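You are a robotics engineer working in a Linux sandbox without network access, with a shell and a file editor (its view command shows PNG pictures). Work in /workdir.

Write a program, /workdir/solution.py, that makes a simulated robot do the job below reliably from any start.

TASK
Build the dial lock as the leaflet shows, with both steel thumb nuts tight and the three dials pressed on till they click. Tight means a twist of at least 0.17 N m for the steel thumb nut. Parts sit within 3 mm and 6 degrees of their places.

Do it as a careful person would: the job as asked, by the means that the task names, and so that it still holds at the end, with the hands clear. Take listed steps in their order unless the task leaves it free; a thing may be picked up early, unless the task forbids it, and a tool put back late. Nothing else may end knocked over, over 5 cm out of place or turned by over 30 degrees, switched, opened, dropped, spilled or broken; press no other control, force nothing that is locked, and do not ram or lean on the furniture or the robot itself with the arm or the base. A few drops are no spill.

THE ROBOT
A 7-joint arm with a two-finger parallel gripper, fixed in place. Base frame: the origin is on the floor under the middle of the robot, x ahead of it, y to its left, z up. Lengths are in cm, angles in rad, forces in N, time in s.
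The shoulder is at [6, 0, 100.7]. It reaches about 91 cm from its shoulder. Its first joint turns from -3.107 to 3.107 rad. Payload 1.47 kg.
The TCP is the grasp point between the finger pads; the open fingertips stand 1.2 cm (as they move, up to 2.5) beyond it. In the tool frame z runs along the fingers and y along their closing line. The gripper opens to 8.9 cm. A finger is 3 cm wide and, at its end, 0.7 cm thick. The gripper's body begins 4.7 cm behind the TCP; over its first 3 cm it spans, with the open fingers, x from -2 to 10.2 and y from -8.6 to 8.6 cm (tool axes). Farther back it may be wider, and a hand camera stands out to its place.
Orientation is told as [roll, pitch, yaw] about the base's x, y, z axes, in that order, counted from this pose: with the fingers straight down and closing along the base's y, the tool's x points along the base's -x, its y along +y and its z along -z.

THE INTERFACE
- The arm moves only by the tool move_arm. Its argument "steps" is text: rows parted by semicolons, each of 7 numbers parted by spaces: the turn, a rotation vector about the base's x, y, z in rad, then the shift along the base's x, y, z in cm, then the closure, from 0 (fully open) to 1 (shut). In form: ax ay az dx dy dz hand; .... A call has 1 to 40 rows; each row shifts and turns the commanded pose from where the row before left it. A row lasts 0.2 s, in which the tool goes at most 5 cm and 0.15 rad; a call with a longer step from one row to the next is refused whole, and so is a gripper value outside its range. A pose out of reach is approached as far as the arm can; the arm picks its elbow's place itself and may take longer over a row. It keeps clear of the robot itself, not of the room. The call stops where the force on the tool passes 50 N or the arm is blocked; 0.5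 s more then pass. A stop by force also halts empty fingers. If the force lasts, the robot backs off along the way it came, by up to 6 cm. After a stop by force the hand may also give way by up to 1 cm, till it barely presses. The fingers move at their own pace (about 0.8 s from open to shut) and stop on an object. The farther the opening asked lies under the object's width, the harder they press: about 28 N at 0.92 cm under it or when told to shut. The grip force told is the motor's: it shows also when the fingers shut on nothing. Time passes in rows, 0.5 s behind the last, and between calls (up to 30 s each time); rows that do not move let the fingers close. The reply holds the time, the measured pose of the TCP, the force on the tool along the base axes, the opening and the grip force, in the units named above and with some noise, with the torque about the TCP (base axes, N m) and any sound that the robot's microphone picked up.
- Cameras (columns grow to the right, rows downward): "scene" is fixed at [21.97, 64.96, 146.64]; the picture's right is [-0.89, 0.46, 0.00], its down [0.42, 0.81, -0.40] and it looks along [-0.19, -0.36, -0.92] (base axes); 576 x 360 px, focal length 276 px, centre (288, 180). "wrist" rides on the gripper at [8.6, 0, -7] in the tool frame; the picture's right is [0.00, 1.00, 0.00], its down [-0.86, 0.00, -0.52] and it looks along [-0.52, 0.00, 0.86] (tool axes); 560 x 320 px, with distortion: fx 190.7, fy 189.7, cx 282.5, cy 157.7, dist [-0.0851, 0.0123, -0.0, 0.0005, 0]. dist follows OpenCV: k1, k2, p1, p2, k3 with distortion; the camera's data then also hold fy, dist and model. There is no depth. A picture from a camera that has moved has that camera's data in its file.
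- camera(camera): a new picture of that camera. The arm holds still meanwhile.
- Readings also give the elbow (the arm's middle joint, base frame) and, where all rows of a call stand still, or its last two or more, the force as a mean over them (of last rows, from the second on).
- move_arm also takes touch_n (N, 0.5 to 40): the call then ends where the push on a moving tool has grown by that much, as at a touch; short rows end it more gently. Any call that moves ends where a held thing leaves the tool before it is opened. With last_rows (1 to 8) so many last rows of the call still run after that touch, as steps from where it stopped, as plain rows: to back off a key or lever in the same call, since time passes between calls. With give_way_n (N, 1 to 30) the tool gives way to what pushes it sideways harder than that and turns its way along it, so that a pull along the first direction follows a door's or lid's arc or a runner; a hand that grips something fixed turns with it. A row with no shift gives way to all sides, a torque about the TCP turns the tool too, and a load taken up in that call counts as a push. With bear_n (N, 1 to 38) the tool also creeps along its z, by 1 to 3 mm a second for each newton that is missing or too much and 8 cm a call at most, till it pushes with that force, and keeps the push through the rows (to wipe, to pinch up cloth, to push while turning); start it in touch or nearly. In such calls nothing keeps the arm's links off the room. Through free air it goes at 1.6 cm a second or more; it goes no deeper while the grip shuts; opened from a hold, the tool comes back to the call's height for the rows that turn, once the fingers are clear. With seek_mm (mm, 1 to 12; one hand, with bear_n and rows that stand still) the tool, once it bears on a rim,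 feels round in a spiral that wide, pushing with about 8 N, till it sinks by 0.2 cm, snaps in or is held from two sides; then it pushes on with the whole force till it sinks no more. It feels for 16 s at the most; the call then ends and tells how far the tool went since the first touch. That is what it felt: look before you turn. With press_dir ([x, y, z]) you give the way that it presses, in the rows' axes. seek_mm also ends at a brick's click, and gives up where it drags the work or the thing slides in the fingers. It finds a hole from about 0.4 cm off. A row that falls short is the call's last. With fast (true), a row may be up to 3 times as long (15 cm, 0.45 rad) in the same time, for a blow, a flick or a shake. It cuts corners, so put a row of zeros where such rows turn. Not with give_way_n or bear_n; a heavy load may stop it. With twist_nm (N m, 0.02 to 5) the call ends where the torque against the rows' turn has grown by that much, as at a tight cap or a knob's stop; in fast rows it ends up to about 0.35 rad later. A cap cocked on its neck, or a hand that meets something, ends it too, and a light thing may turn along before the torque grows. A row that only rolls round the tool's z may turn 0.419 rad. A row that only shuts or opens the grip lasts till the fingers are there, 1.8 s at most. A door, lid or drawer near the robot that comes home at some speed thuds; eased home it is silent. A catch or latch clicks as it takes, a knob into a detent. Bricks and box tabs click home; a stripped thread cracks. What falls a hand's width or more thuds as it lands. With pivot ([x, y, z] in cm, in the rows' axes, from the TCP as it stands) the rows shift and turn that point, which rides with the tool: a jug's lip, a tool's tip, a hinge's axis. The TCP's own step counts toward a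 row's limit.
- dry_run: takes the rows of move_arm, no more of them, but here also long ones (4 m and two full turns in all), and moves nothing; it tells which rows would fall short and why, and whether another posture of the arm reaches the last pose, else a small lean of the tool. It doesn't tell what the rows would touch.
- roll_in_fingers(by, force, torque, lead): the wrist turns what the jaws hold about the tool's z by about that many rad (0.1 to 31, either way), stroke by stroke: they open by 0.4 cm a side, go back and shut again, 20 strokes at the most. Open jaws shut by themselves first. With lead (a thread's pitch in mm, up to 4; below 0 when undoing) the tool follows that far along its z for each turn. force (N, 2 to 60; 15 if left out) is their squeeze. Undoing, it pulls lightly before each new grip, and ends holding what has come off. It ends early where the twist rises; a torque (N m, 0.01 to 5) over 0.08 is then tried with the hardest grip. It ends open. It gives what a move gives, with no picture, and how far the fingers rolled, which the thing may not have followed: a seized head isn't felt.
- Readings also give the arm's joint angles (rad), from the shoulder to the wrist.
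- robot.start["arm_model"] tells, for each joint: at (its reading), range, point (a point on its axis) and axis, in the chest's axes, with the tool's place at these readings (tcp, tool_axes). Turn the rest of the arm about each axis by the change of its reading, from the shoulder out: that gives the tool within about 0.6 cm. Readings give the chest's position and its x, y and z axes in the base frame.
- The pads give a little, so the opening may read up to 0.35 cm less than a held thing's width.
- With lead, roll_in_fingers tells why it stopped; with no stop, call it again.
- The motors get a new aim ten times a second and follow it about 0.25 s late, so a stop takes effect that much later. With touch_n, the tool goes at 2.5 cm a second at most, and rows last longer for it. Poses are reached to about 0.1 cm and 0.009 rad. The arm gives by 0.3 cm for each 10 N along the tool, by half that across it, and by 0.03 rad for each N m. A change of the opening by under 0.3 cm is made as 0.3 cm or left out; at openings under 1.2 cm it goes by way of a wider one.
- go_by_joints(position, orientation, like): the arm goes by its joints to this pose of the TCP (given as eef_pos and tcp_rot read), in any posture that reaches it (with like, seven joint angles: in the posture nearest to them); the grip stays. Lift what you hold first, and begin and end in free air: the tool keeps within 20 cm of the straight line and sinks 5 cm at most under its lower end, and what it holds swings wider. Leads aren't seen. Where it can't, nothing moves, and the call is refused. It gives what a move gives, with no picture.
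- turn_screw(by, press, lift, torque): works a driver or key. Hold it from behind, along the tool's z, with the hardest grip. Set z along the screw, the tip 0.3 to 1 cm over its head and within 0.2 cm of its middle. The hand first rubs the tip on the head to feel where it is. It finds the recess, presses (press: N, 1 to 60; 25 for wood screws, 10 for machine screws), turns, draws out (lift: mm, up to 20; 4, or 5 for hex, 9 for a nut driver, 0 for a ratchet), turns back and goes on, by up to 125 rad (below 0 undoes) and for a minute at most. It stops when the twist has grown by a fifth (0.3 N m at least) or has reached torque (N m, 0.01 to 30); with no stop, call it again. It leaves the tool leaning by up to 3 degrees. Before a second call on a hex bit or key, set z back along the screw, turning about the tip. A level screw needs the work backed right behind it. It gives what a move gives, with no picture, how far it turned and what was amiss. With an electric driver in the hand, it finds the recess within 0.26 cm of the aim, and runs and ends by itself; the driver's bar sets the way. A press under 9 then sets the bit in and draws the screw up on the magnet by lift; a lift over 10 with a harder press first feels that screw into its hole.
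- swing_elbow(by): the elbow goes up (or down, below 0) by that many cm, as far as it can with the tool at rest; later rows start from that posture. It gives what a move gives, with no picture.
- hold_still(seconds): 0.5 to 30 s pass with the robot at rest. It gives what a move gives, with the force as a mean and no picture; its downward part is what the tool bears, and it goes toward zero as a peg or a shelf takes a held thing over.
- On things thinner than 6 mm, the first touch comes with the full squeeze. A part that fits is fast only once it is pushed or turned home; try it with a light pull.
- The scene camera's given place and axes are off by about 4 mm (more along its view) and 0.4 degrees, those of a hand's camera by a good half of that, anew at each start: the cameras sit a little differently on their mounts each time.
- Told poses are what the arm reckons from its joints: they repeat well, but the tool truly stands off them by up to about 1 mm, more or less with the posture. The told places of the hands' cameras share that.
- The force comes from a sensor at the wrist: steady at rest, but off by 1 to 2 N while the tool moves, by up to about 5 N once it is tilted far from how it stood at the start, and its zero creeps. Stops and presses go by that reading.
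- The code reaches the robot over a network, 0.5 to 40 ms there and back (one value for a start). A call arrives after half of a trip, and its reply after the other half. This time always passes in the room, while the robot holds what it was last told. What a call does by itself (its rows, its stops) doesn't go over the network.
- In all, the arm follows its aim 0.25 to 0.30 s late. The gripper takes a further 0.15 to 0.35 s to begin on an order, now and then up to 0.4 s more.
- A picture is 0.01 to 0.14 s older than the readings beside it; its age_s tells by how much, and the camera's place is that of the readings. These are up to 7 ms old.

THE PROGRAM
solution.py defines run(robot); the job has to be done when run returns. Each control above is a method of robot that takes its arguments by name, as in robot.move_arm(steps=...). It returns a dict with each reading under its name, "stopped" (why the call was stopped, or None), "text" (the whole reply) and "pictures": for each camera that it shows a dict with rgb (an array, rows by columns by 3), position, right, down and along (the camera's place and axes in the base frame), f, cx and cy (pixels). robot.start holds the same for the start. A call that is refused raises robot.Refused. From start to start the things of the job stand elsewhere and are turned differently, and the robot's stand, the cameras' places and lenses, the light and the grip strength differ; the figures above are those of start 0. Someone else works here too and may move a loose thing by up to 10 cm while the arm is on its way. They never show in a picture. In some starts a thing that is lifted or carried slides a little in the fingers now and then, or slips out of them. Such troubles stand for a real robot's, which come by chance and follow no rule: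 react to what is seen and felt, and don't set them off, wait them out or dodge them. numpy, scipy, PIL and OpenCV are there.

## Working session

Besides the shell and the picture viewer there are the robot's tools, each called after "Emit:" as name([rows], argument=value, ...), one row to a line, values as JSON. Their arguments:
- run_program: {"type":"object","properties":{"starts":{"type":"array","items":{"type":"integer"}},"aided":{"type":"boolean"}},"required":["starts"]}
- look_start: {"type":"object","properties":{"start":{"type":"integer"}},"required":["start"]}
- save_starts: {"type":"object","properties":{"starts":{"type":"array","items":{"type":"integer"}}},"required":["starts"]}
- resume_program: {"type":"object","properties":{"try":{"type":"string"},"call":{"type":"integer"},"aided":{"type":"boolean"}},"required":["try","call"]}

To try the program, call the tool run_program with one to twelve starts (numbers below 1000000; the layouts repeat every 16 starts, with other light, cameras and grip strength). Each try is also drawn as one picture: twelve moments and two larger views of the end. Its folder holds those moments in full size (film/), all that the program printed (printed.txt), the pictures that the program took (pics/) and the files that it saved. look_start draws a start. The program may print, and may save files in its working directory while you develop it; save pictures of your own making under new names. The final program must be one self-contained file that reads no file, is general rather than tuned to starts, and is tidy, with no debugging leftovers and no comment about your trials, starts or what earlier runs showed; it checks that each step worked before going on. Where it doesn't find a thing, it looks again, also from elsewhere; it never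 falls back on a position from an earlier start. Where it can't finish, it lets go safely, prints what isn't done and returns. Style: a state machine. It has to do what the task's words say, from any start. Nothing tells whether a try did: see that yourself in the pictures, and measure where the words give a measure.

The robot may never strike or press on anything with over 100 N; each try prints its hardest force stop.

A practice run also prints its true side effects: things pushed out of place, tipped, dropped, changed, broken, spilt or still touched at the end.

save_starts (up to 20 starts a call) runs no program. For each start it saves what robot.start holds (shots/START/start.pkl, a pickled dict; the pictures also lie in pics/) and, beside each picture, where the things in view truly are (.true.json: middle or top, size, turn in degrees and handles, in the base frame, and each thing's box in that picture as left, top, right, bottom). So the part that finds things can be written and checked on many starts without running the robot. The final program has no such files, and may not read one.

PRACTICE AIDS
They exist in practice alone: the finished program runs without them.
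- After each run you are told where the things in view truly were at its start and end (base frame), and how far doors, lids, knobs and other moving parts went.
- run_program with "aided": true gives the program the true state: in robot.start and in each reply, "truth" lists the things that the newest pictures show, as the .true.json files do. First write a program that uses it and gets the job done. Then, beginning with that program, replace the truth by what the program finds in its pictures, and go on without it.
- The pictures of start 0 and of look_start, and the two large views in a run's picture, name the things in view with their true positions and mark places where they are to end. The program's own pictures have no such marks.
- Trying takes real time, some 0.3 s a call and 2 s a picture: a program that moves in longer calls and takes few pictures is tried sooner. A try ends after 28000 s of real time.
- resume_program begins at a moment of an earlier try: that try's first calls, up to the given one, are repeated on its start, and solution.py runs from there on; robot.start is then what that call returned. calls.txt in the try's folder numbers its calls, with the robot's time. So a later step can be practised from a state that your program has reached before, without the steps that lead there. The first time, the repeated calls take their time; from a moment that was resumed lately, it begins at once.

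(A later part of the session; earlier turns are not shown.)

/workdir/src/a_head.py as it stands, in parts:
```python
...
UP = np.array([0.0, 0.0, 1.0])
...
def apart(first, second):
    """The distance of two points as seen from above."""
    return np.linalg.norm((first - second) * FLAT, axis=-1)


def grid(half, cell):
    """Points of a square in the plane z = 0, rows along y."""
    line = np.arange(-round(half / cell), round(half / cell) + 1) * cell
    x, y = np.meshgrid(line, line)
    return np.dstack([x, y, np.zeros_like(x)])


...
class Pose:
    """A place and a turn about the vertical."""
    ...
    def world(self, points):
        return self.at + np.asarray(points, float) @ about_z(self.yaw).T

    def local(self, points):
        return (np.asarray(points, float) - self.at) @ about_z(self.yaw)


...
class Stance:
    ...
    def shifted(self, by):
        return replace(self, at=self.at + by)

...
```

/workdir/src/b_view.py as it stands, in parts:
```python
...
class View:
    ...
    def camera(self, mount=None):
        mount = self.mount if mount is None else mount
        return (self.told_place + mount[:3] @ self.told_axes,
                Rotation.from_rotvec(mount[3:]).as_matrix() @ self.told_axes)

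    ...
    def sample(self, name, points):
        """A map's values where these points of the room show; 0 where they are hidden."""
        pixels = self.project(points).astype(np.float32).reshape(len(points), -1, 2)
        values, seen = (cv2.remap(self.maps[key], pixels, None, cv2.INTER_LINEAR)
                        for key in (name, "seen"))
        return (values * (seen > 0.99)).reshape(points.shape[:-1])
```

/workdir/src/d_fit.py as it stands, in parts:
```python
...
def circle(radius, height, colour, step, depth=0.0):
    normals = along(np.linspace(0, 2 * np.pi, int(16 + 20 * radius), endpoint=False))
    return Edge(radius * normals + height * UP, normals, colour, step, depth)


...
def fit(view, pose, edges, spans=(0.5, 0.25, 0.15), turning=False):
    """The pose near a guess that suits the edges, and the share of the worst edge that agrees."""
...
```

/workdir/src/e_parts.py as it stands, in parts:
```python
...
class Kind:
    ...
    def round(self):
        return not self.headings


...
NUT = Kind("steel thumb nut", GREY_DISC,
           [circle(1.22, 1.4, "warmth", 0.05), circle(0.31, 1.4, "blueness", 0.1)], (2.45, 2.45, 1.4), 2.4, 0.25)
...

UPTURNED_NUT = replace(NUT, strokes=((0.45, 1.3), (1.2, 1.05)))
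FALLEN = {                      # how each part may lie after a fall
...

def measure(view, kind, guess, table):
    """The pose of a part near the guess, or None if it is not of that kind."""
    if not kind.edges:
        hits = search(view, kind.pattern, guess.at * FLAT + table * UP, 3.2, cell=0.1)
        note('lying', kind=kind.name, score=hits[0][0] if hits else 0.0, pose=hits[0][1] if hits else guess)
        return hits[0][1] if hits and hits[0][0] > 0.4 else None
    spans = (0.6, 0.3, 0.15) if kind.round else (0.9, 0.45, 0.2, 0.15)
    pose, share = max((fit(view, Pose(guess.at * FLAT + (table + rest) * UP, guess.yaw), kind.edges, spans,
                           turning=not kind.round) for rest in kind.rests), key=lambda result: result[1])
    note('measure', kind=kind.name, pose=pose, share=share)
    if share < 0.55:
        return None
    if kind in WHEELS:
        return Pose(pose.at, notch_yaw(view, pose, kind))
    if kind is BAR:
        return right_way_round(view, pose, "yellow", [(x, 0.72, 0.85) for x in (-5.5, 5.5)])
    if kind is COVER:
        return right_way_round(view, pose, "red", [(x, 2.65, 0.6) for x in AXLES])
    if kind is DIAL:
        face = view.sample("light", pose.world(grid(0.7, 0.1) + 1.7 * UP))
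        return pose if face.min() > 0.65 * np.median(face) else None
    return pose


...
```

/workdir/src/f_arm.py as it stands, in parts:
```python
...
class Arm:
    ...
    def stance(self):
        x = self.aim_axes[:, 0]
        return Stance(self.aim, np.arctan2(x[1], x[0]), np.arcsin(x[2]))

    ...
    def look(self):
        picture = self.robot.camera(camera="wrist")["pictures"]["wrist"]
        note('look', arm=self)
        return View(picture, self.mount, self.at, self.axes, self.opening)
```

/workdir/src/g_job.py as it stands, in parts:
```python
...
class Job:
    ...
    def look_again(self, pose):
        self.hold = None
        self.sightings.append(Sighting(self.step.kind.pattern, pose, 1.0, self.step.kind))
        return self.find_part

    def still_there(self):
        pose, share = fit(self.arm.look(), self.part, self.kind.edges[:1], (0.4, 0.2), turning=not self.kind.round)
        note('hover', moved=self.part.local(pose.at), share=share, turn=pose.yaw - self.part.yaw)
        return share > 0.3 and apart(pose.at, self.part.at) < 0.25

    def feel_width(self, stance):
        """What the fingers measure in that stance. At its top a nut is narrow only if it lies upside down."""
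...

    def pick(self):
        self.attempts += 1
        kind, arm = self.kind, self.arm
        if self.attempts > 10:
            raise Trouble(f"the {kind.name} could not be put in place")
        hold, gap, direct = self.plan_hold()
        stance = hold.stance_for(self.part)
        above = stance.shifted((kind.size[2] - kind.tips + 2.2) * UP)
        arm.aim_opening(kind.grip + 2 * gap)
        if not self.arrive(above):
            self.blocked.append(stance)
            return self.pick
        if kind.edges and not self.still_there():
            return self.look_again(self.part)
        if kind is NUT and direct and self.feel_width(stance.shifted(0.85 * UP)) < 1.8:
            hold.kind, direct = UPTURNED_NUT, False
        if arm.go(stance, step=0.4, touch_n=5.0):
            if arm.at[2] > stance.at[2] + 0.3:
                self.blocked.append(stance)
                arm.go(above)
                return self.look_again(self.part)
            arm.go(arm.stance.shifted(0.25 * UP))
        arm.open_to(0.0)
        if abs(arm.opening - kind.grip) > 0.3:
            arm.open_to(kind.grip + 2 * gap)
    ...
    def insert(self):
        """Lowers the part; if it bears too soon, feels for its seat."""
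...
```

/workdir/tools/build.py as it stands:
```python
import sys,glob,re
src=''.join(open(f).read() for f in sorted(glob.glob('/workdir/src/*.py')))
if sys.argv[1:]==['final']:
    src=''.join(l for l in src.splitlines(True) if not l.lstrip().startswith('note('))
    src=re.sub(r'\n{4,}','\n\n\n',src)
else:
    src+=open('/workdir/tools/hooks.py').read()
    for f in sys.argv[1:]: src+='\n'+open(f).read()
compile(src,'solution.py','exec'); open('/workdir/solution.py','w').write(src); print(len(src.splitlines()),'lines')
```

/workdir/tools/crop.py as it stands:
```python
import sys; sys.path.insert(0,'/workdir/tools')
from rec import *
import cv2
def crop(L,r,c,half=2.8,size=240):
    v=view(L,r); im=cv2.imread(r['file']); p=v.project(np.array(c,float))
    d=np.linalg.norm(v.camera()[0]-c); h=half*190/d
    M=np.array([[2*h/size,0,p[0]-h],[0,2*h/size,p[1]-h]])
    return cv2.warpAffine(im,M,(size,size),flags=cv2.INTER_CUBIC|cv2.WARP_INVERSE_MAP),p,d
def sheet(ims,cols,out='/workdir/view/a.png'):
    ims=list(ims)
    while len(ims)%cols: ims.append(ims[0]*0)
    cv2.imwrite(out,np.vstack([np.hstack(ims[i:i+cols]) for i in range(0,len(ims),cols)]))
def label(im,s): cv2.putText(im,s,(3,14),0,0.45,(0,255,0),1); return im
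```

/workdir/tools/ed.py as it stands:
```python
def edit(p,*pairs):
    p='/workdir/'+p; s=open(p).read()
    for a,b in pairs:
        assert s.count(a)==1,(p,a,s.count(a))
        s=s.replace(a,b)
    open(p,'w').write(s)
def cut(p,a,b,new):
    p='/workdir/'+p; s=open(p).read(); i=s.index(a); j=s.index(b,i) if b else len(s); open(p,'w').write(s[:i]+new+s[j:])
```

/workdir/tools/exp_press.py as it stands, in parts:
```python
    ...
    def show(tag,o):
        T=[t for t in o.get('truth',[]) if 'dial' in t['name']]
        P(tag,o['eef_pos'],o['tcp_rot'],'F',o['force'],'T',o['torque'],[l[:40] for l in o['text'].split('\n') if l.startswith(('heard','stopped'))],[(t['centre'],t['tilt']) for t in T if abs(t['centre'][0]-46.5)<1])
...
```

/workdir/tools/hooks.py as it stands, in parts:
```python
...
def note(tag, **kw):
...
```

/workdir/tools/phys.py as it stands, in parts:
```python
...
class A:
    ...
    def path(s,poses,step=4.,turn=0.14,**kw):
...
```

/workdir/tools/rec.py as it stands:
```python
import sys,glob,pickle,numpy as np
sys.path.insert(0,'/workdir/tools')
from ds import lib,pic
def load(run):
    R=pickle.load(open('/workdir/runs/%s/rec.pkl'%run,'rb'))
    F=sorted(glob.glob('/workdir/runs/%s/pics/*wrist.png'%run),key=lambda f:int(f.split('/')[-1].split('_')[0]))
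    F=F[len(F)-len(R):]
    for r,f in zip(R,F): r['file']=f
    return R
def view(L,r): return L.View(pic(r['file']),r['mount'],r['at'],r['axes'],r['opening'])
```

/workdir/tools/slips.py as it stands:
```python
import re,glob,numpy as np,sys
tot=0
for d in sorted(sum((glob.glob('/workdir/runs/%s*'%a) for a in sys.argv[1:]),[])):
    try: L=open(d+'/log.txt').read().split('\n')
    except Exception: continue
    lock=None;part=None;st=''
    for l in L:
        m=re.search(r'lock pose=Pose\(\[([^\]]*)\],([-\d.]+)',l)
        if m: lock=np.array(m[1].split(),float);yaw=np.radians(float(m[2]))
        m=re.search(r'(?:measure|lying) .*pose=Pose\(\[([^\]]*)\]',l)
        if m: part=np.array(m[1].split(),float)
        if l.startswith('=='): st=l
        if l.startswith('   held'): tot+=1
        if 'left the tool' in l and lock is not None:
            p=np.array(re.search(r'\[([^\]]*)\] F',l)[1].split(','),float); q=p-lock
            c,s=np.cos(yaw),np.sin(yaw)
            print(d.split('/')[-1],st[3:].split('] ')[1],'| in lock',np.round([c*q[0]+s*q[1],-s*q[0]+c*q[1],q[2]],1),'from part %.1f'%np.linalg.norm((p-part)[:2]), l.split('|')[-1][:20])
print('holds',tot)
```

```bash
cd /workdir && cat > tools/t_nut.py <<'E'
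import sys; sys.path.insert(0,'/workdir/tools')
from crop import *
import os
L=lib(); ims=[]; rows=[]
runs=[os.path.basename(d) for a in sys.argv[1:] for d in sorted(glob.glob('/workdir/runs/%s*'%a)) if os.path.exists(d+'/rec.pkl')]
for run in runs:
    try: R=load(run)
    except Exception as e: continue
    part=None
    for r in R:
        for t,k in r['notes']:
            if t=='measure' and k['kind']=='steel thumb nut' and k['share']>.55: part=L.Pose(*k['pose'])
            if t=='hover' and r['state'][1]=='steel thumb nut' and part is not None and r['truth']:
                T=min([t for t in r['truth'] if 'nut' in t['name']],key=lambda t:np.linalg.norm(np.array(t['centre'])-part.at))
                v=view(L,r); d=(v.camera()[0]-part.at)*L.FLAT; d/=np.linalg.norm(d)
                rim,s1=L.fit(v,part,L.NUT.edges[:1],(0.4,0.2)); bore,s2=L.fit(v,part,L.NUT.edges[1:],(0.3,0.15))
                print(run,r['n'],'tilt',T['tilt'],'rim %.2f %.2f bore %.2f %.2f diff %.2f'%((rim.at-part.at)@d,s1,(bore.at-part.at)@d,s2,(rim.at-bore.at)@d))
                if T['tilt']>90 or len(ims)<4: ims.append(label(crop(L,r,part.at+[0,0,1],2.2)[0],'%s %d'%(run,T['tilt'])))
sheet(ims[:8],4)
E
python3 tools/t_nut.py 019 020 025 028 029
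```

```text
019_start0 183 tilt 0 rim -0.04 1.00 bore -0.04 1.00 diff 0.01
019_start0 208 tilt 0 rim 0.06 1.00 bore 0.05 1.00 diff 0.01
019_start1 148 tilt 0 rim -0.06 1.00 bore -0.05 1.00 diff -0.01
019_start1 173 tilt 0 rim -0.05 1.00 bore -0.06 1.00 diff 0.00
019_start2 182 tilt 0 rim -0.06 0.82 bore -0.06 1.00 diff 0.00
019_start2 193 tilt 0 rim -0.08 0.82 bore -0.08 1.00 diff -0.00
019_start2 200 tilt 0 rim -0.08 0.88 bore -0.07 1.00 diff -0.01
019_start2 211 tilt 0 rim -0.06 0.82 bore -0.06 1.00 diff 0.00
019_start2 222 tilt 0 rim -0.08 0.80 bore -0.07 1.00 diff -0.01
019_start2 231 tilt 0 rim -0.06 0.82 bore -0.05 1.00 diff -0.01
019_start2 242 tilt 0 rim -0.09 0.80 bore -0.08 1.00 diff -0.01
019_start2 248 tilt 0 rim -0.06 0.85 bore -0.05 1.00 diff -0.01
019_start2 259 tilt 0 rim -0.08 0.85 bore -0.07 1.00 diff -0.01
019_start2 268 tilt 0 rim -0.04 0.82 bore -0.04 1.00 diff -0.00
019_start3 203 tilt 0 rim -0.06 0.97 bore -0.03 1.00 diff -0.03
019_start3 225 tilt 0 rim -0.04 1.00 bore -0.05 1.00 diff 0.01
019_start4 140 tilt 0 rim -0.05 1.00 bore -0.05 1.00 diff 0.01
019_start4 163 tilt 0 rim -0.01 1.00 bore -0.01 1.00 diff 0.00
019_start7 167 tilt 0 rim -0.03 1.00 bore -0.04 1.00 diff 0.00
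019_start7 193 tilt 0 rim -0.02 1.00 bore -0.03 1.00 diff 0.01
020_start11 145 tilt 0 rim -0.01 1.00 bore -0.01 1.00 diff 0.00
020_start11 169 tilt 0 rim 0.01 1.00 bore 0.00 1.00 diff 0.01
020_start12 135 tilt 0 rim -0.08 1.00 bore -0.07 1.00 diff -0.00
020_start12 159 tilt 0 rim -0.05 1.00 bore -0.06 1.00 diff 0.01
020_start12 174 tilt 180 rim 0.23 1.00 bore -0.06 1.00 diff 0.29
020_start2 154 tilt 0 rim -0.04 0.95 bore -0.03 1.00 diff -0.00
020_start2 178 tilt 0 rim -0.06 0.97 bore -0.05 1.00 diff -0.00
020_start5 141 tilt 0 rim -0.02 1.00 bore -0.02 1.00 diff 0.00
020_start5 163 tilt 0 rim -0.02 1.00 bore -0.03 1.00 diff 0.01
020_start8 148 tilt 0 rim -0.02 1.00 bore -0.03 1.00 diff 0.00
020_start8 162 tilt 0 rim -0.03 1.00 bore -0.05 1.00 diff 0.01
020_start8 174 tilt 0 rim -0.06 1.00 bore -0.06 1.00 diff 0.00
020_start8 186 tilt 0 rim -0.02 1.00 bore -0.02 1.00 diff -0.00
020_start8 198 tilt 0 rim -0.02 1.00 bore -0.03 1.00 diff 0.01
020_start8 210 tilt 0 rim -0.02 1.00 bore -0.02 1.00 diff -0.00
020_start8 222 tilt 0 rim 0.02 1.00 bore 0.01 1.00 diff 0.01
020_start8 234 tilt 0 rim -0.00 1.00 bore -0.01 1.00 diff 0.00
020_start8 246 tilt 0 rim -0.00 1.00 bore 0.00 1.00 diff -0.01
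020_start8 258 tilt 0 rim 0.02 1.00 bore 0.02 1.00 diff -0.00
025_start10 189 tilt 0 rim -0.02 1.00 bore -0.02 1.00 diff 0.00
025_start10 227 tilt 0 rim 0.02 1.00 bore 0.00 1.00 diff 0.02
025_start11 177 tilt 0 rim -0.02 1.00 bore -0.03 1.00 diff 0.01
025_start11 208 tilt 0 rim -0.07 1.00 bore -0.08 1.00 diff 0.01
025_start13 168 tilt 0 rim -0.07 1.00 bore -0.08 1.00 diff 0.02
025_start13 222 tilt 0 rim -0.04 1.00 bore -0.05 1.00 diff 0.01
025_start6 213 tilt 0 rim -0.04 0.93 bore -0.05 1.00 diff 0.01
025_start6 248 tilt 0 rim -0.06 0.90 bore -0.06 1.00 diff -0.00
025_start8 181 tilt 0 rim -0.06 1.00 bore -0.06 1.00 diff 0.00
025_start8 214 tilt 0 rim -0.05 1.00 bore -0.06 1.00 diff 0.01
028_start14 389 tilt 0 rim -0.03 0.97 bore -0.03 1.00 diff 0.00
028_start14 436 tilt 180 rim 0.29 1.00 bore -0.00 1.00 diff 0.29
028_start14 440 tilt 180 rim 0.28 1.00 bore -0.02 1.00 diff 0.30
028_start14 449 tilt 180 rim 0.23 1.00 bore -0.07 1.00 diff 0.30
028_start14 492 tilt 0 rim 0.01 1.00 bore -0.01 1.00 diff 0.02
028_start14 526 tilt 0 rim -0.04 1.00 bore -0.05 1.00 diff 0.00
029_start3 637 tilt 0 rim -0.06 1.00 bore -0.05 1.00 diff -0.00
029_start3 651 tilt 0 rim 0.01 1.00 bore -0.00 1.00 diff 0.02
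029_start3 703 tilt 0 rim -0.07 1.00 bore -0.03 1.00 diff -0.04
029_start3 716 tilt 0 rim -0.02 0.97 bore -0.00 1.00 diff -0.01
029_start3 830 tilt 0 rim -0.00 1.00 bore -0.01 1.00 diff 0.01
029_start5 434 tilt 0 rim -0.04 1.00 bore -0.04 1.00 diff 0.01
029_start5 497 tilt 0 rim -0.01 1.00 bore -0.03 1.00 diff 0.02
029_start5 529 tilt 0 rim -0.02 1.00 bore -0.02 1.00 diff -0.00
029_start5 623 tilt 0 rim -0.04 1.00 bore -0.04 1.00 diff 0.01
```

View /workdir/view/a.png

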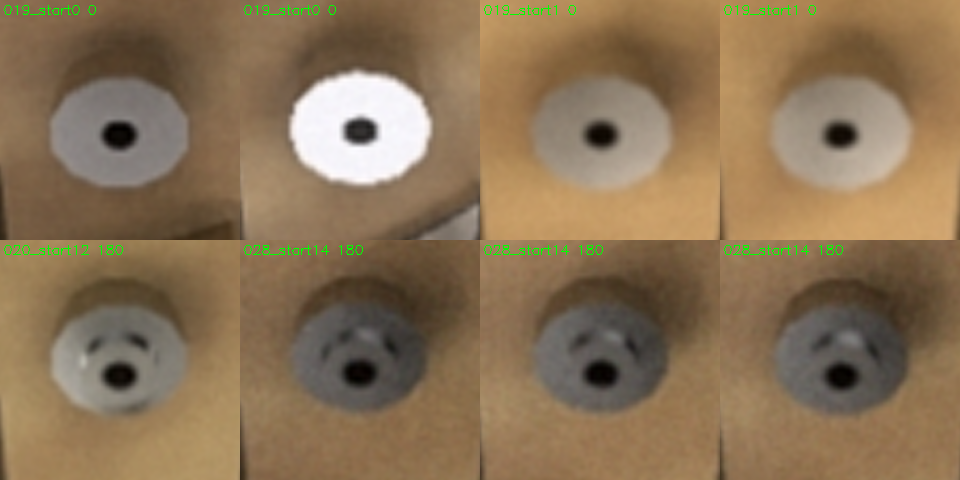

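```bash
cd /workdir && cat tools/ed.py && python3 - <<'E'
import sys; sys.path.insert(0,'tools')
from ed import *
edit('src/e_parts.py',
('UPTURNED_NUT = replace(NUT, strokes=((0.45, 1.3), (1.2, 1.05)))','UPTURNED_NUT = replace(NUT, edges=[circle(1.22, 0.9, "warmth", 0.05)], strokes=((0.45, 1.3), (1.2, 1.05)))'),
('''def measure(view, kind, guess, table):''','''def upturned(view, pose):
    """Whether a nut lies on its head: seen aslant, its bore then shows off the middle of its rim."""
    rim, bore = (fit(view, pose, [edge], (0.4, 0.2))[0] for edge in NUT.edges)
    return apart(rim.at, bore.at) > 0.15


def still_there(view, kind, part):
    pose, share = fit(view, part, kind.edges[:1], (0.4, 0.2), turning=not kind.round)
    note('hover', moved=part.local(pose.at), share=share, turn=pose.yaw - part.yaw)
    return share > 0.3 and apart(pose.at, part.at) < 0.25


def measure(view, kind, guess, table):'''))
cut('src/g_job.py','    def still_there(self):','    def pick(self):','')
edit('src/g_job.py',
('''        if kind.edges and not self.still_there():
            return self.look_again(self.part)
        if kind is NUT and direct and self.feel_width(stance.shifted(0.85 * UP)) < 1.8:
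            hold.kind, direct = UPTURNED_NUT, False
''','''        view = arm.look()
        if kind is NUT and upturned(view, self.part):
            hold.kind, direct = UPTURNED_NUT, False
        if kind.edges and not still_there(view, hold.kind, self.part):
            return self.look_again(self.part)
'''))
E
grep -n "def pick" -B6 -A8 src/g_job.py; python3 tools/build.py
```

```text
def edit(p,*pairs):
    p='/workdir/'+p; s=open(p).read()
    for a,b in pairs:
        assert s.count(a)==1,(p,a,s.count(a))
        s=s.replace(a,b)
    open(p,'w').write(s)
def cut(p,a,b,new):
    p='/workdir/'+p; s=open(p).read(); i=s.index(a); j=s.index(b,i) if b else len(s); open(p,'w').write(s[:i]+new+s[j:])
300-
301-    def look_again(self, pose):
302-        self.hold = None
303-        self.sightings.append(Sighting(self.step.kind.pattern, pose, 1.0, self.step.kind))
304-        return self.find_part
305-
306:    def pick(self):
307-        self.attempts += 1
308-        kind, arm = self.kind, self.arm
309-        if self.attempts > 10:
310-            raise Trouble(f"the {kind.name} could not be put in place")
311-        hold, gap, direct = self.plan_hold()
312-        stance = hold.stance_for(self.part)
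313-        above = stance.shifted((kind.size[2] - kind.tips + 2.2) * UP)
314-        arm.aim_opening(kind.grip + 2 * gap)
1298 lines
```

Emit:
run_program(starts=[9,12,15,16,17,18,19,20], aided=true)

```text
start 9: the program ran to its end; ended at 883 s after 383 calls; force stops 0; side effects: none; picture: runs/030_start9/film.png
truly, at the start (base frame, cm): red code wheel middle [36.7, 38.9, 75.3], turned 99.0 degrees; white code wheel middle [57.3, 45.0, 75.3], turned -165.0 degrees; blue code wheel middle [25.3, 59.2, 75.3], turned 53.0 degrees; locking bar middle [27.7, 46.5, 75.6], turned 113.0 degrees; black lock cover middle [17.5, 39.9, 75.7], turned -46.0 degrees; number dial middle [30.9, 28.3, 74.8], turned -178.0 degrees; number dial middle [45.4, 22.8, 74.8], turned 69.0 degrees; number dial middle [51.1, 14.0, 74.8], turned -16.0 degrees; steel thumb nut middle [68.5, 40.7, 74.7], turned -72.0 degrees; steel thumb nut middle [57.0, 17.5, 74.7], turned -111.0 degrees; cover rest middle [17.5, 39.9, 74.7], turned -46.0 degrees; blue latch cover middle [0.7, 68.6, 74.2], turned -42.0 degrees
truly, at the end (base frame, cm): locking bar middle [40.9, 41.5, 77.8], turned -45.0 degrees; black lock cover middle [42.0, 42.8, 77.8], turned -45.0 degrees; number dial middle [46.4, 39.4, 79.7], turned -155.0 degrees; number dial middle [38.7, 47.2, 79.7], turned 80.0 degrees; number dial middle [42.6, 43.3, 79.7], turned 11.0 degrees; steel thumb nut middle [49.4, 35.4, 78.8], turned -77.0 degrees; steel thumb nut middle [34.7, 50.1, 78.8], turned -91.0 degrees; cover rest middle [17.5, 39.9, 74.7], turned -46.0 degrees
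The dial lock is built.

start 12: the program ran to its end; ended at 861 s after 381 calls; force stops 0; side effects: none; picture: runs/030_start12/film.png
truly, at the start (base frame, cm): red code wheel middle [22.9, 53.9, 75.3], turned -122.0 degrees; white code wheel middle [51.0, 38.9, 75.3], turned -39.0 degrees; blue code wheel middle [38.4, 44.0, 75.3], turned 46.0 degrees; locking bar middle [48.0, 5.7, 75.6], turned 146.0 degrees; black lock cover middle [30.1, 34.4, 75.7], turned -45.0 degrees; number dial middle [72.7, 9.3, 74.8], turned -26.0 degrees; number dial middle [70.0, 28.2, 74.8], turned 75.0 degrees; number dial middle [41.6, 23.0, 74.8], turned 51.0 degrees; steel thumb nut middle [58.1, 15.8, 74.7], turned 77.0 degrees; steel thumb nut middle [58.7, -3.2, 74.7], turned 106.0 degrees
truly, at the end (base frame, cm): locking bar middle [48.1, 27.3, 77.8], turned -45.0 degrees; black lock cover middle [49.2, 28.6, 77.8], turned -45.0 degrees; number dial middle [45.7, 33.0, 79.7], turned 12.0 degrees; number dial middle [49.6, 29.1, 79.7], turned 131.0 degrees; number dial middle [53.5, 25.2, 79.7], turned 63.0 degrees; steel thumb nut middle [56.5, 21.3, 78.8], turned 138.0 degrees; steel thumb nut middle [41.8, 36.0, 78.8], turned 136.0 degrees; cover rest middle [30.1, 34.4, 74.7], turned -45.0 degrees
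The dial lock is built.

start 15: the program ran to its end; ended at 1105 s after 515 calls; force stops 0; side effects: none; picture: runs/030_start15/film.png
truly, at the start (base frame, cm): red code wheel middle [23.0, 53.7, 75.3], turned 95.0 degrees; white code wheel middle [15.1, 51.0, 75.3], turned 29.0 degrees; blue code wheel middle [32.8, 56.8, 75.3], turned 101.0 degrees; locking bar middle [48.4, 17.3, 75.6], turned -16.0 degrees; black lock cover middle [26.6, 32.0, 75.7], turned -46.0 degrees; number dial middle [70.7, 18.2, 74.8], turned -78.0 degrees; number dial middle [38.2, 35.8, 74.8], turned 45.0 degrees; number dial middle [51.4, 5.6, 74.8], turned -26.0 degrees; steel thumb nut middle [61.2, 40.2, 74.7], turned -5.0 degrees; steel thumb nut middle [62.0, 21.7, 74.7], turned 121.0 degrees
truly, at the end (base frame, cm): locking bar middle [47.8, 34.4, 77.8], turned -45.0 degrees; black lock cover middle [49.2, 35.7, 77.8], turned -45.0 degrees; number dial middle [53.5, 32.3, 79.7], turned -54.0 degrees; number dial middle [45.7, 40.1, 79.7], turned 42.0 degrees; number dial middle [49.6, 36.2, 79.7], turned 10.0 degrees; steel thumb nut middle [56.5, 28.4, 78.8], turned 58.0 degrees; steel thumb nut middle [41.8, 43.1, 78.8], turned 146.0 degrees; cover rest middle [26.6, 32.0, 74.7], turned -46.0 degrees
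The dial lock is built.

start 16: the program ran to its end; ended at 988 s after 437 calls; force stops 0; side effects: none; picture: runs/030_start16/film.png
truly, at the start (base frame, cm): red code wheel middle [21.4, 58.2, 75.3], turned 46.0 degrees; white code wheel middle [35.2, 66.2, 75.3], turned 151.0 degrees; blue code wheel middle [26.0, 69.4, 75.3], turned -87.0 degrees; locking bar middle [47.9, 33.2, 75.6], turned 141.0 degrees; black lock cover middle [29.6, 39.4, 75.7], turned -34.0 degrees; number dial middle [49.2, 20.7, 74.8], turned 32.0 degrees; number dial middle [68.8, 37.3, 74.8], turned 52.0 degrees; number dial middle [60.8, 23.2, 74.8], turned 39.0 degrees; steel thumb nut middle [48.7, 55.7, 74.7], turned 70.0 degrees; steel thumb nut middle [60.5, 43.4, 74.7], turned 157.0 degrees; cover rest middle [29.6, 39.4, 74.7], turned -34.0 degrees; blue latch cover middle [4.2, 72.1, 74.2], turned -42.0 degrees
truly, at the end (base frame, cm): locking bar middle [44.2, 45.1, 77.8], turned -45.0 degrees; black lock cover middle [45.6, 46.3, 77.8], turned -45.0 degrees; number dial middle [42.2, 50.7, 79.7], turned 50.0 degrees; number dial middle [46.1, 46.8, 79.7], turned 67.0 degrees; number dial middle [50.0, 42.9, 79.7], turned -74.0 degrees; steel thumb nut middle [52.9, 39.0, 78.8], turned -84.0 degrees; steel thumb nut middle [38.2, 53.7, 78.8], turned 157.0 degrees; cover rest middle [29.6, 39.4, 74.7], turned -34.0 degrees
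The dial lock is built.

start 17: the program ran to its end; ended at 722 s after 366 calls; force stops 0; side effects: none; picture: runs/030_start17/film.png
truly, at the start (base frame, cm): red code wheel middle [51.6, 51.7, 75.3], turned 16.0 degrees; white code wheel middle [28.9, 65.9, 75.3], turned -87.0 degrees; blue code wheel middle [40.6, 59.5, 75.3], turned 53.0 degrees; locking bar middle [44.9, 17.4, 75.6], turned -143.0 degrees; black lock cover middle [26.0, 36.6, 75.7], turned -23.0 degrees; number dial middle [62.2, 24.8, 74.8], turned -85.0 degrees; number dial middle [58.1, 17.3, 74.8], turned -27.0 degrees; number dial middle [43.4, 28.4, 74.8], turned 138.0 degrees; steel thumb nut middle [49.3, 11.3, 74.7], turned -65.0 degrees; steel thumb nut middle [37.1, 23.8, 74.7], turned 84.0 degrees; cover rest middle [26.0, 36.6, 74.7], turned -23.0 degrees
truly, at the end (base frame, cm): red code wheel middle [45.7, 40.1, 77.5], turned -44.0 degrees; white code wheel middle [49.6, 36.2, 77.5], turned -43.0 degrees; blue code wheel middle [53.5, 32.3, 77.5], turned -43.0 degrees; locking bar middle [47.8, 34.5, 77.8], turned -45.0 degrees; black lock cover middle [49.0, 35.7, 77.8], turned -45.0 degrees; number dial middle [66.0, 16.8, 75.6], turned -22.0 degrees; number dial middle [58.1, 17.3, 74.8], turned -27.0 degrees; number dial middle [43.4, 28.4, 74.8], turned 138.0 degrees; steel thumb nut middle [49.3, 11.3, 74.7], turned -65.0 degrees; steel thumb nut middle [41.8, 43.1, 78.8], turned 73.0 degrees; cover rest middle [26.0, 36.6, 74.7], turned -23.0 degrees
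Stopped: the steel thumb nut could not be put in place
Not done: the steel thumb nut at X = +10.4 cm
Not done: the dial at X = -5.5 cm
Not done: the dial at X = +0.0 cm
Not done: the dial at X = +5.5 cm

start 18: the program ran to its end; ended at 1072 s after 500 calls; force stops 0; side effects: none; picture: runs/030_start18/film.png
truly, at the start (base frame, cm): red code wheel middle [37.5, 66.1, 75.3], turned -95.0 degrees; white code wheel middle [23.8, 48.3, 75.3], turned 154.0 degrees; blue code wheel middle [39.2, 51.0, 75.3], turned -151.0 degrees; locking bar middle [60.6, 9.9, 75.6], turned -136.0 degrees; black lock cover middle [22.2, 30.5, 75.7], turned -40.0 degrees; number dial middle [45.9, 14.0, 74.8], turned -53.0 degrees; number dial middle [37.9, 12.4, 74.8], turned -123.0 degrees; number dial middle [60.5, 20.2, 74.8], turned 172.0 degrees; steel thumb nut middle [35.7, 33.7, 74.7], turned 120.0 degrees; steel thumb nut middle [48.9, 37.8, 74.7], turned -129.0 degrees; cover rest middle [22.2, 30.5, 74.7], turned -40.0 degrees; leaflet middle [63.6, 51.8, 87.3], turned -52.0 degrees
truly, at the end (base frame, cm): locking bar middle [40.7, 34.4, 77.8], turned -45.0 degrees; black lock cover middle [42.0, 35.8, 77.8], turned -45.0 degrees; number dial middle [46.4, 32.3, 79.7], turned -28.0 degrees; number dial middle [42.6, 36.2, 79.7], turned -100.0 degrees; number dial middle [38.7, 40.1, 79.7], turned -167.0 degrees; steel thumb nut middle [49.4, 28.4, 78.8], turned 99.0 degrees; steel thumb nut middle [34.7, 43.1, 78.8], turned -141.0 degrees; cover rest middle [22.2, 30.5, 74.7], turned -40.0 degrees
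The dial lock is built.

start 19: the program ran to its end; ended at 1147 s after 563 calls; force stops 0; side effects: none; picture: runs/030_start19/film.png
truly, at the start (base frame, cm): red code wheel middle [48.5, 12.7, 75.3], turned -124.0 degrees; white code wheel middle [57.7, -2.3, 75.3], turned 62.0 degrees; blue code wheel middle [43.6, -12.9, 75.3], turned 112.0 degrees; locking bar middle [39.3, -32.6, 75.6], turned -71.0 degrees; black lock cover middle [30.9, -1.7, 75.7], turned -92.0 degrees; number dial middle [33.0, -19.5, 74.8], turned -26.0 degrees; number dial middle [49.2, -26.2, 74.8], turned -71.0 degrees; number dial middle [32.3, -39.9, 74.8], turned -66.0 degrees; steel thumb nut middle [57.2, -17.7, 74.7], turned 47.0 degrees; steel thumb nut middle [32.5, -28.5, 74.7], turned -19.0 degrees; cover rest middle [30.9, -1.7, 74.7], turned -92.0 degrees; leaflet middle [79.0, -16.4, 87.3], turned -87.0 degrees
truly, at the end (base frame, cm): locking bar middle [48.2, -9.5, 77.8], turned -90.0 degrees; black lock cover middle [50.0, -9.6, 77.8], turned -90.0 degrees; number dial middle [50.7, -9.5, 79.7], turned 11.0 degrees; number dial middle [50.7, -4.0, 79.7], turned -3.0 degrees; number dial middle [50.7, -15.0, 79.7], turned -8.0 degrees; steel thumb nut middle [50.0, 0.9, 78.8], turned 48.0 degrees; steel thumb nut middle [50.0, -19.9, 78.8], turned 11.0 degrees; cover rest middle [30.9, -1.7, 74.7], turned -92.0 degrees
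The dial lock is built.

start 20: the program ran to its end; ended at 873 s after 373 calls; force stops 0; side effects: none; picture: runs/030_start20/film.png
truly, at the start (base frame, cm): red code wheel middle [52.4, 50.8, 75.3], turned -30.0 degrees; white code wheel middle [46.7, 55.2, 75.3], turned -6.0 degrees; blue code wheel middle [46.5, 28.5, 75.3], turned -46.0 degrees; locking bar middle [50.2, 15.5, 75.6], turned 131.0 degrees; black lock cover middle [30.1, 45.2, 75.7], turned -44.0 degrees; number dial middle [43.2, 34.6, 74.8], turned -128.0 degrees; number dial middle [65.1, 23.4, 74.8], turned -18.0 degrees; number dial middle [80.7, 38.7, 74.8], turned -15.0 degrees; steel thumb nut middle [62.7, 29.9, 74.7], turned 45.0 degrees; steel thumb nut middle [68.0, 31.5, 74.7], turned -7.0 degrees
truly, at the end (base frame, cm): locking bar middle [48.0, 41.5, 77.8], turned -45.0 degrees; black lock cover middle [49.2, 42.8, 77.8], turned -45.0 degrees; number dial middle [49.6, 43.3, 79.7], turned -126.0 degrees; number dial middle [45.7, 47.2, 79.7], turned 5.0 degrees; number dial middle [53.5, 39.4, 79.7], turned 5.0 degrees; steel thumb nut middle [41.8, 50.2, 78.8], turned 55.0 degrees; steel thumb nut middle [56.5, 35.4, 78.8], turned 1.0 degrees; cover rest middle [30.1, 45.2, 74.7], turned -44.0 degrees
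The dial lock is built.
```

```bash
cd /workdir && python3 tools/summ.py 030; python3 tools/slips.py 030; awk '/find_part steel thumb nut 4/{f=1} f' runs/030_start17/log.txt | grep -v swing_elbow | cut -c1-200 | head -70
```

```text
030_start12 picks 11 turns [6.1, 6.0] push [28, 20, 28] | seek:red10 SLID:bar7@116[-0.15, 0.08, 0.4] t1 seek:bar7 LEFT dropped:nut5@186 SLID:dial3@272[-0.06, 0.06, 0.54] t0 seek:dial3
030_start15 picks 17 turns [6.0, 6.0] push [27, 26, 18] | LEFT dropped:white9@95 survey:white9@112x2 set_down:white9@135 stand_up:white9@141 LEFT HEARD@#167 heard: thud / stopped in row  dropped:white9@174 LEFT dropped:nut4@317 set_down:nut4@328x2 stand_up:nut4@348 LEFT dropped:dial3@412 SLID:dial2@448[-0.02, -0.06, 0.45] t0 seek:dial2
030_start16 picks 14 turns [6.0, 6.0] push [31, 27, 17] | set_down:white9@92 LEFT dropped:white9@93 SLID:cover6@173[-0.07, -0.03, 0.58] t0 LEFT dropped:dial3@287 set_down:dial2@333 set_down:dial1@376 stand_up:dial1@379
030_start17 picks 19 turns [6.5] push [] | set_down:white9@80 stand_up:white9@83 hover:blue8 0.00 survey:blue8@128 seek:blue8(NO) check:bar7 0.39 0.27 seek:cover6
030_start18 picks 16 turns [6.2, 6.0] push [26, 21, 17] | set_down:red10@44 LEFT dropped:red10@69 check:bar7 0.21 0.24 SLID:cover6@182[0.0, -0.09, 0.29] t1 set_down:dial2@321 stand_up:dial2@324 seek:dial2 set_down:dial1@388 stand_up:dial1@393 set_down:dial1@418 stand_up:dial1@422 LEFT dropped:dial1@463
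030_start19 picks 10 turns [6.2, 6.0] push [22, 21, 18] | seek:blue8 survey:cover6@193x6 seek:cover6 seek:nut4
030_start20 picks 12 turns [6.0, 6.0] push [23, 27, 29] | seek:red10 seek:white9 LEFT dropped:cover6@159 set_down:dial1@327 seek:dial1
030_start9 picks 12 turns [6.1, 6.0] push [21, 24, 21] | seek:white9 seek:blue8 set_down:nut4@234 set_down:dial3@277 stand_up:dial3@280 LEFT SLID:dial3@289[-0.02, 0.01, 0.38] t0 seek:dial1
030_start12 pick steel thumb nut 5 | in lock [15.5 -2.6 10.6] from part 0.1  stopped in row 5: t
030_start15 pick white code wheel 9 | in lock [-24.   -8.9  11.5] from part 11.7  stopped in row 10: 
030_start15 pick white code wheel 9 | in lock [-17.9  -2.6  11.5] from part 11.8  heard: thud / stopp
030_start15 pick steel thumb nut 4 | in lock [ 9.6  1.9 10.6] from part 10.7  stopped in row 10: 
030_start15 pick dial 3 | in lock [26.3  2.8 10.6] from part 1.2  stopped in row 5: t
030_start16 set_down white code wheel 9 | in lock [-19.8  -3.5   4.9] from part 10.3  stopped in row 8: t
030_start16 pick dial 3 | in lock [23.5 -4.9 10.4] from part 3.8  stopped in row 6: t
030_start18 pick red code wheel 10 | in lock [-15.4   4.5  11.4] from part 7.3  stopped in row 8: t
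030_start18 pick dial 1 | in lock [27.2 -3.6 10.6] from part 2.2  stopped in row 6: t
030_start20 pick cover 6 | in lock [-11.9  -9.2  10.4] from part 4.1  stopped in row 7: t
030_start9 stand_up dial 3 | in lock [ 10.3 -17.7   5. ] from part 7.7  stopped in row 5: t
holds 99
== [245 t561] find_part steel thumb nut 4
   lying kind=steel thumb nut score=0.453 pose=Pose([65.6  16.58 74.08],-112.5) 
== [247 t564] pick steel thumb nut 4
   plan best=(0.966,Hold([0.   0.   2.99] turn 90 tilt 0.00 w 0.00),0.600,False) 
== [257 t578] find_part steel thumb nut 4
   lying kind=steel thumb nut score=0.441 pose=Pose([65.55 16.63 74.08],-112.5) 
== [261 t582] pick steel thumb nut 4
   plan best=(0.966,Hold([0.   0.   2.99] turn 90 tilt 0.00 w 0.00),0.600,False) 
== [267 t592] find_part steel thumb nut 4
   lying kind=steel thumb nut score=0.451 pose=Pose([65.45 16.68 74.08],-112.5) 
== [271 t596] pick steel thumb nut 4
   plan best=(0.967,Hold([0.   0.   2.99] turn 90 tilt 0.00 w 0.00),0.600,False) 
== [281 t610] find_part steel thumb nut 4
   lying kind=steel thumb nut score=0.447 pose=Pose([65.5  16.73 74.08],-112.5) 
== [285 t614] pick steel thumb nut 4
   plan best=(0.967,Hold([0.   0.   2.99] turn 90 tilt 0.00 w 0.00),0.600,False) 
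== [291 t623] find_part steel thumb nut 4
   lying kind=steel thumb nut score=0.445 pose=Pose([65.55 16.78 74.08],-112.5) 
== [295 t627] pick steel thumb nut 4
   plan best=(0.967,Hold([0.   0.   2.99] turn 90 tilt 0.00 w 0.00),0.600,False) 
== [304 t640] find_part steel thumb nut 4
   lying kind=steel thumb nut score=0.435 pose=Pose([65.6  16.88 74.08],-112.5) 
== [308 t644] pick steel thumb nut 4
   plan best=(0.967,Hold([0.   0.   2.99] turn 90 tilt 0.00 w 0.00),0.600,False) 
== [318 t658] find_part steel thumb nut 4
   lying kind=steel thumb nut score=0.438 pose=Pose([65.55 16.83 74.08],-112.5) 
== [322 t662] pick steel thumb nut 4
   plan best=(0.967,Hold([0.   0.   2.99] turn 90 tilt 0.00 w 0.00),0.600,False) 
== [328 t672] find_part steel thumb nut 4
   lying kind=steel thumb nut score=0.428 pose=Pose([65.6  16.88 74.08],-112.5) 
== [332 t676] pick steel thumb nut 4
   plan best=(0.967,Hold([0.   0.   2.99] turn 90 tilt 0.00 w 0.00),0.600,False) 
== [338 t686] find_part steel thumb nut 4
   lying kind=steel thumb nut score=0.454 pose=Pose([65.65 16.93 74.08],-112.5) 
== [342 t690] pick steel thumb nut 4
   plan best=(0.967,Hold([0.   0.   2.99] turn 90 tilt 0.00 w 0.00),0.600,False) 
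== [347 t698] find_part steel thumb nut 4
   lying kind=steel thumb nut score=0.453 pose=Pose([65.6  16.98 74.08],-112.5) 
== [351 t702] pick steel thumb nut 4
   plan best=(0.967,Hold([0.   0.   2.99] turn 90 tilt 0.00 w 0.00),0.600,False) 
== [359 t714] find_part steel thumb nut 4
   lying kind=steel thumb nut score=0.452 pose=Pose([65.65 17.03 74.08],-121.6) 
== [363 t718] pick steel thumb nut 4
== [363 t718] withdraw steel thumb nut 4
```

```bash
cd /workdir && show(){ awk -v a=$2 -v b=$3 '/^== \[/{split($2,x,"[");n=x[2]+0} n>=a&&n<=b' runs/$1/log.txt | grep -v swing_elbow | cut -c1-190; echo; }; show 030_start17 68 104; show 030_start18 305 322; show 030_start9 262 290; show 030_start16 360 378; cat > tools/show.sh <<'E'
#!/bin/bash
# show.sh RUN FROM TO : log between call numbers
awk -v a=$2 -v b=$3 '/^== \[/{split($2,x,"[");n=x[2]+0} n>=a&&n<=b' /workdir/runs/$1/log.txt | grep -v -E "swing_elbow|touch \(line\)|found=False" | cut -c1-${4:-170}
E
chmod +x tools/show.sh
```

```text
== [68 t111] find_part white code wheel 9
   measure kind=dial pose=Pose([58.23 17.35 74.08],0.0) share=0.870  TRUE number dial d=[-0.13 -0.05  0.72] yaw -27.0 tilt 0
== [70 t113] find_part white code wheel 9
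   measure kind=dial pose=Pose([62.29 24.86 74.08],0.0) share=0.935  TRUE number dial d=[-0.09 -0.06  0.72] yaw -85.0 tilt 0
   lying kind=white code wheel score=0.474 pose=Pose([62.17 24.36 74.08],-16.2) 
== [72 t115] pick white code wheel 9
   plan best=(1.213,Hold([0.45 0.   3.45] turn 90 tilt 0.00 w 0.00),0.600,False) 
   held hold=Hold([ 0.43 -0.    3.46] turn 90 tilt 0.00 w 3.19)  TRUE red code wheel d=[ 11.   -20.13   0.06] yaw -44.0 tilt 0
== [80 t126] bring_nearer white code wheel 9
   spot pose=Pose([65.43 15.81 74.  ],-29.3) swing=0.800 
== [80 t126] set_down white code wheel 9
     #82 move_arm {'touch_n': 3.0} [65.24, 15.46, 77.57] F [-0.4, -0.1, 0.1] w 3.19 | stopped in row 21: touch (line)
== [83 t136] stand_up white code wheel 9
     #85 move_arm {'touch_n': 4.0} [65.98, 16.71, 76.85] F [0.0, -0.4, 0.3] w 4.37 | stopped in row 16: touch (line)
   gripped width=3.190 high=1.745 
     #90 move_arm {'touch_n': 3.0} [64.92, 15.01, 76.64] F [-0.4, -0.1, 0.4] w 3.19 | stopped in row 22: touch (line)
   tipped width=3.190 high=1.371 
== [91 t157] find_part white code wheel 9
   lying kind=white code wheel score=0.000 pose=Pose([66.03 16.41 74.08],0.0) 
== [96 t162] find_part white code wheel 9
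   measure kind=dial pose=Pose([43.5  28.44 74.08],0.0) share=1.000  TRUE number dial d=[-0.1  -0.04  0.72] yaw 138.0 tilt 0
== [98 t165] find_part white code wheel 9
   measure kind=white code wheel pose=Pose([28.99 65.96 74.08],0.0) share=0.960  TRUE white code wheel d=[-0.09 -0.06  1.22] yaw -87.0 tilt 0
== [102 t169] pick white code wheel 9
   plan best=(-0.468,Hold([0.   0.   3.55] turn 88 tilt 0.00 w 0.00),0.600,True) 
   hover moved=[ 0.031 -0.023  0.   ] share=0.840 turn=0.000 
   held hold=Hold([0.01 0.   3.57] turn 88 tilt 0.00 w 1.60)  TRUE white code wheel d=[-0.08  0.06  2.35] yaw -87.0 tilt 0
   over hold=Hold([0.01 0.   3.57] turn 88 tilt 0.00 w 1.60)  TRUE white code wheel d=[-0.05 -0.05  2.38] yaw -44.0 tilt 0

== [308 t754] find_part dial 2
   measure kind=dial pose=Pose([45.88 13.89 74.01],0.0) share=1.000  TRUE number dial d=[0.02 0.11 0.79] yaw -53.0 tilt 0
   lying kind=dial score=0.434 pose=Pose([45.92 13.5  74.01],0.0) 
== [310 t756] pick dial 2
   plan best=(1.024,Hold([0.   0.   3.36] turn 90 tilt 0.00 w 0.00),0.600,False) 
   held hold=Hold([-0.02  0.    3.42] turn 90 tilt 0.00 w 3.17)  TRUE number dial d=[0.49 0.08 2.53] yaw -54.0 tilt 0
== [321 t771] bring_nearer dial 2
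   spot pose=Pose([46.26  6.26 74.  ],-12.4) swing=1.200 
== [321 t771] set_down dial 2
     #323 move_arm {'touch_n': 3.0} [46.29, 6.31, 77.44] F [0.0, 0.0, 0.4] w 3.17 | stopped in row 21: touch (line)

== [270 t706] find_part dial 3
   measure kind=dial pose=Pose([30.85 28.24 73.97],0.0) share=1.000  TRUE number dial d=[0.05 0.06 0.83] yaw -178.0 tilt 0
   lying kind=dial score=0.443 pose=Pose([30.85 27.82 73.97],0.0) 
== [272 t708] pick dial 3
   plan best=(0.973,Hold([0.   0.   3.36] turn 90 tilt 0.00 w 0.00),0.600,False) 
   held hold=Hold([-0.05 -0.    3.4 ] turn 90 tilt 0.00 w 3.20)  TRUE number dial d=[0.43 0.05 2.47] yaw -178.0 tilt 0
== [277 t716] bring_nearer dial 3
   spot pose=Pose([37.12 22.   74.  ],14.0) swing=1.200 
== [277 t716] set_down dial 3
     #279 move_arm {'touch_n': 3.0} [37.1, 22.12, 77.36] F [-0.9, -0.3, 0.4] w 3.2 | stopped in row 22: touch (line)
== [280 t725] stand_up dial 3
     #282 move_arm {'touch_n': 4.0} [36.8, 23.29, 76.73] F [-1.3, 0.1, 0.6] w 4.35 | stopped in row 16: touch (line)
   gripped width=3.200 high=1.573 
     #285 move_arm {} [36.81, 22.93, 79.0] F [-1.0, 0.4, 0.3] w 0.0 | stopped in row 5: the held thing left the tool
   tipped width=0.000 high=3.524 
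== [286 t737] find_part dial 3
   measure kind=dial pose=Pose([45.36 22.73 73.97],0.0) share=1.000  TRUE number dial d=[0.04 0.07 0.83] yaw 69.0 tilt 0
== [289 t741] pick dial 3
   plan best=(-0.569,Hold([0.   0.   2.71] turn 32 tilt 0.00 w 0.00),0.600,True) 
   hover moved=[0.052 0.009 0.   ] share=0.978 turn=0.000 
   held hold=Hold([-0.03  0.    2.67] turn 32 tilt 0.00 w 3.13)  TRUE number dial d=[0.04 0.   1.74] yaw 69.0 tilt 0
   over hold=Hold([-0.03  0.    2.67] turn 90 tilt 0.00 w 3.13)  TRUE number dial d=[0.02 0.01 2.12] yaw 81.0 tilt 0

== [369 t868] find_part dial 1
   measure kind=dial pose=Pose([61.07 28.43 74.05],0.0) share=1.000  TRUE number dial d=[-0.07  0.07  0.75] yaw -40.0 tilt 180
   measure kind=dial pose=Pose([61.06 28.44 74.05],0.0) share=1.000  TRUE number dial d=[-0.06  0.06  0.75] yaw -40.0 tilt 180
== [371 t870] pick dial 1
   plan best=(0.900,Hold([0.   0.   2.71] turn 28 tilt 0.00 w 0.00),0.600,False) 
   hover moved=[-0.05   0.007  0.   ] share=1.000 turn=0.000 
   held hold=Hold([0.04 0.   2.68] turn 28 tilt 0.00 w 3.20)  TRUE number dial d=[ 0.01 -0.05  1.83] yaw -40.0 tilt 180
== [376 t877] bring_nearer dial 1
   spot pose=Pose([61.83 20.95 74.  ],-69.4) swing=0.000 
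== [376 t877] set_down dial 1
     #378 move_arm {'touch_n': 3.0} [61.82, 21.01, 76.72] F [0.7, 0.3, 0.8] w 3.2 | stopped in row 13: touch (line)
```

```bash
cd /workdir && cat > tools/t_face.py <<'E'
import sys; sys.path.insert(0,'/workdir/tools')
from crop import *
import os
L=lib(); ims=[]; rows=[]
runs=[os.path.basename(d) for a in sys.argv[1:] for d in sorted(glob.glob('/workdir/runs/%s*'%a)) if os.path.exists(d+'/rec.pkl')]
for run in runs:
    try: R=load(run)
    except Exception as e: continue
    for r in R:
        for t,k in r['notes']:
            if t=='measure' and k['kind']=='dial' and k['share']>.55 and r['truth']:
                part=L.Pose(*k['pose'])
                T=min(r['truth'],key=lambda t:np.linalg.norm(np.array(t['centre'])-part.at))
                v=view(L,r); face=v.sample("light", part.world(L.grid(0.7,0.1)+1.7*L.UP))
                rr=np.linalg.norm(L.grid(0.7,0.1),axis=2)
                a=face.min()/np.median(face); b=face[rr<.22].mean()/np.median(face[(rr>.5)&(rr<.8)])
                rows.append((T['name'],T['tilt'],a,b,k['share'],run,r['n']))
                if (a<.7 and T['tilt']<10) or (T['tilt']>10 and len(ims)<30): ims.append((T['tilt'],label(crop(L,r,part.at+[0,0,1.7],2.2,160)[0],'%s %d %.2f'%(run[2:].replace('_start','/'),T['tilt'],a))))
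                break
import collections
G=collections.defaultdict(list)
for x in rows: G[x[0],round(x[1]/90)].append(x[2:5])
for k,v in G.items(): v=np.array(v); print(k,len(v),'min/med',np.round(np.percentile(v[:,0],[0,5,50,100]),2),'centre/ring',np.round(np.percentile(v[:,1],[0,5,50,100]),2),'share',np.round(np.percentile(v[:,2],[0,5,50]),2))
ims.sort(key=lambda x:x[0]); sheet([i for _,i in ims[:9]+ims[-3:]],6)
E
python3 tools/t_face.py 019 020 025 028 029 030
```

```text
('number dial', 0) 165 min/med [0.5  0.7  0.81 0.93] centre/ring [0.98 0.99 1.   1.02] share [0.72 0.87 0.98]
('number dial', 2) 5 min/med [0.32 0.32 0.36 0.43] centre/ring [0.34 0.35 0.39 0.46] share [1. 1. 1.]
```

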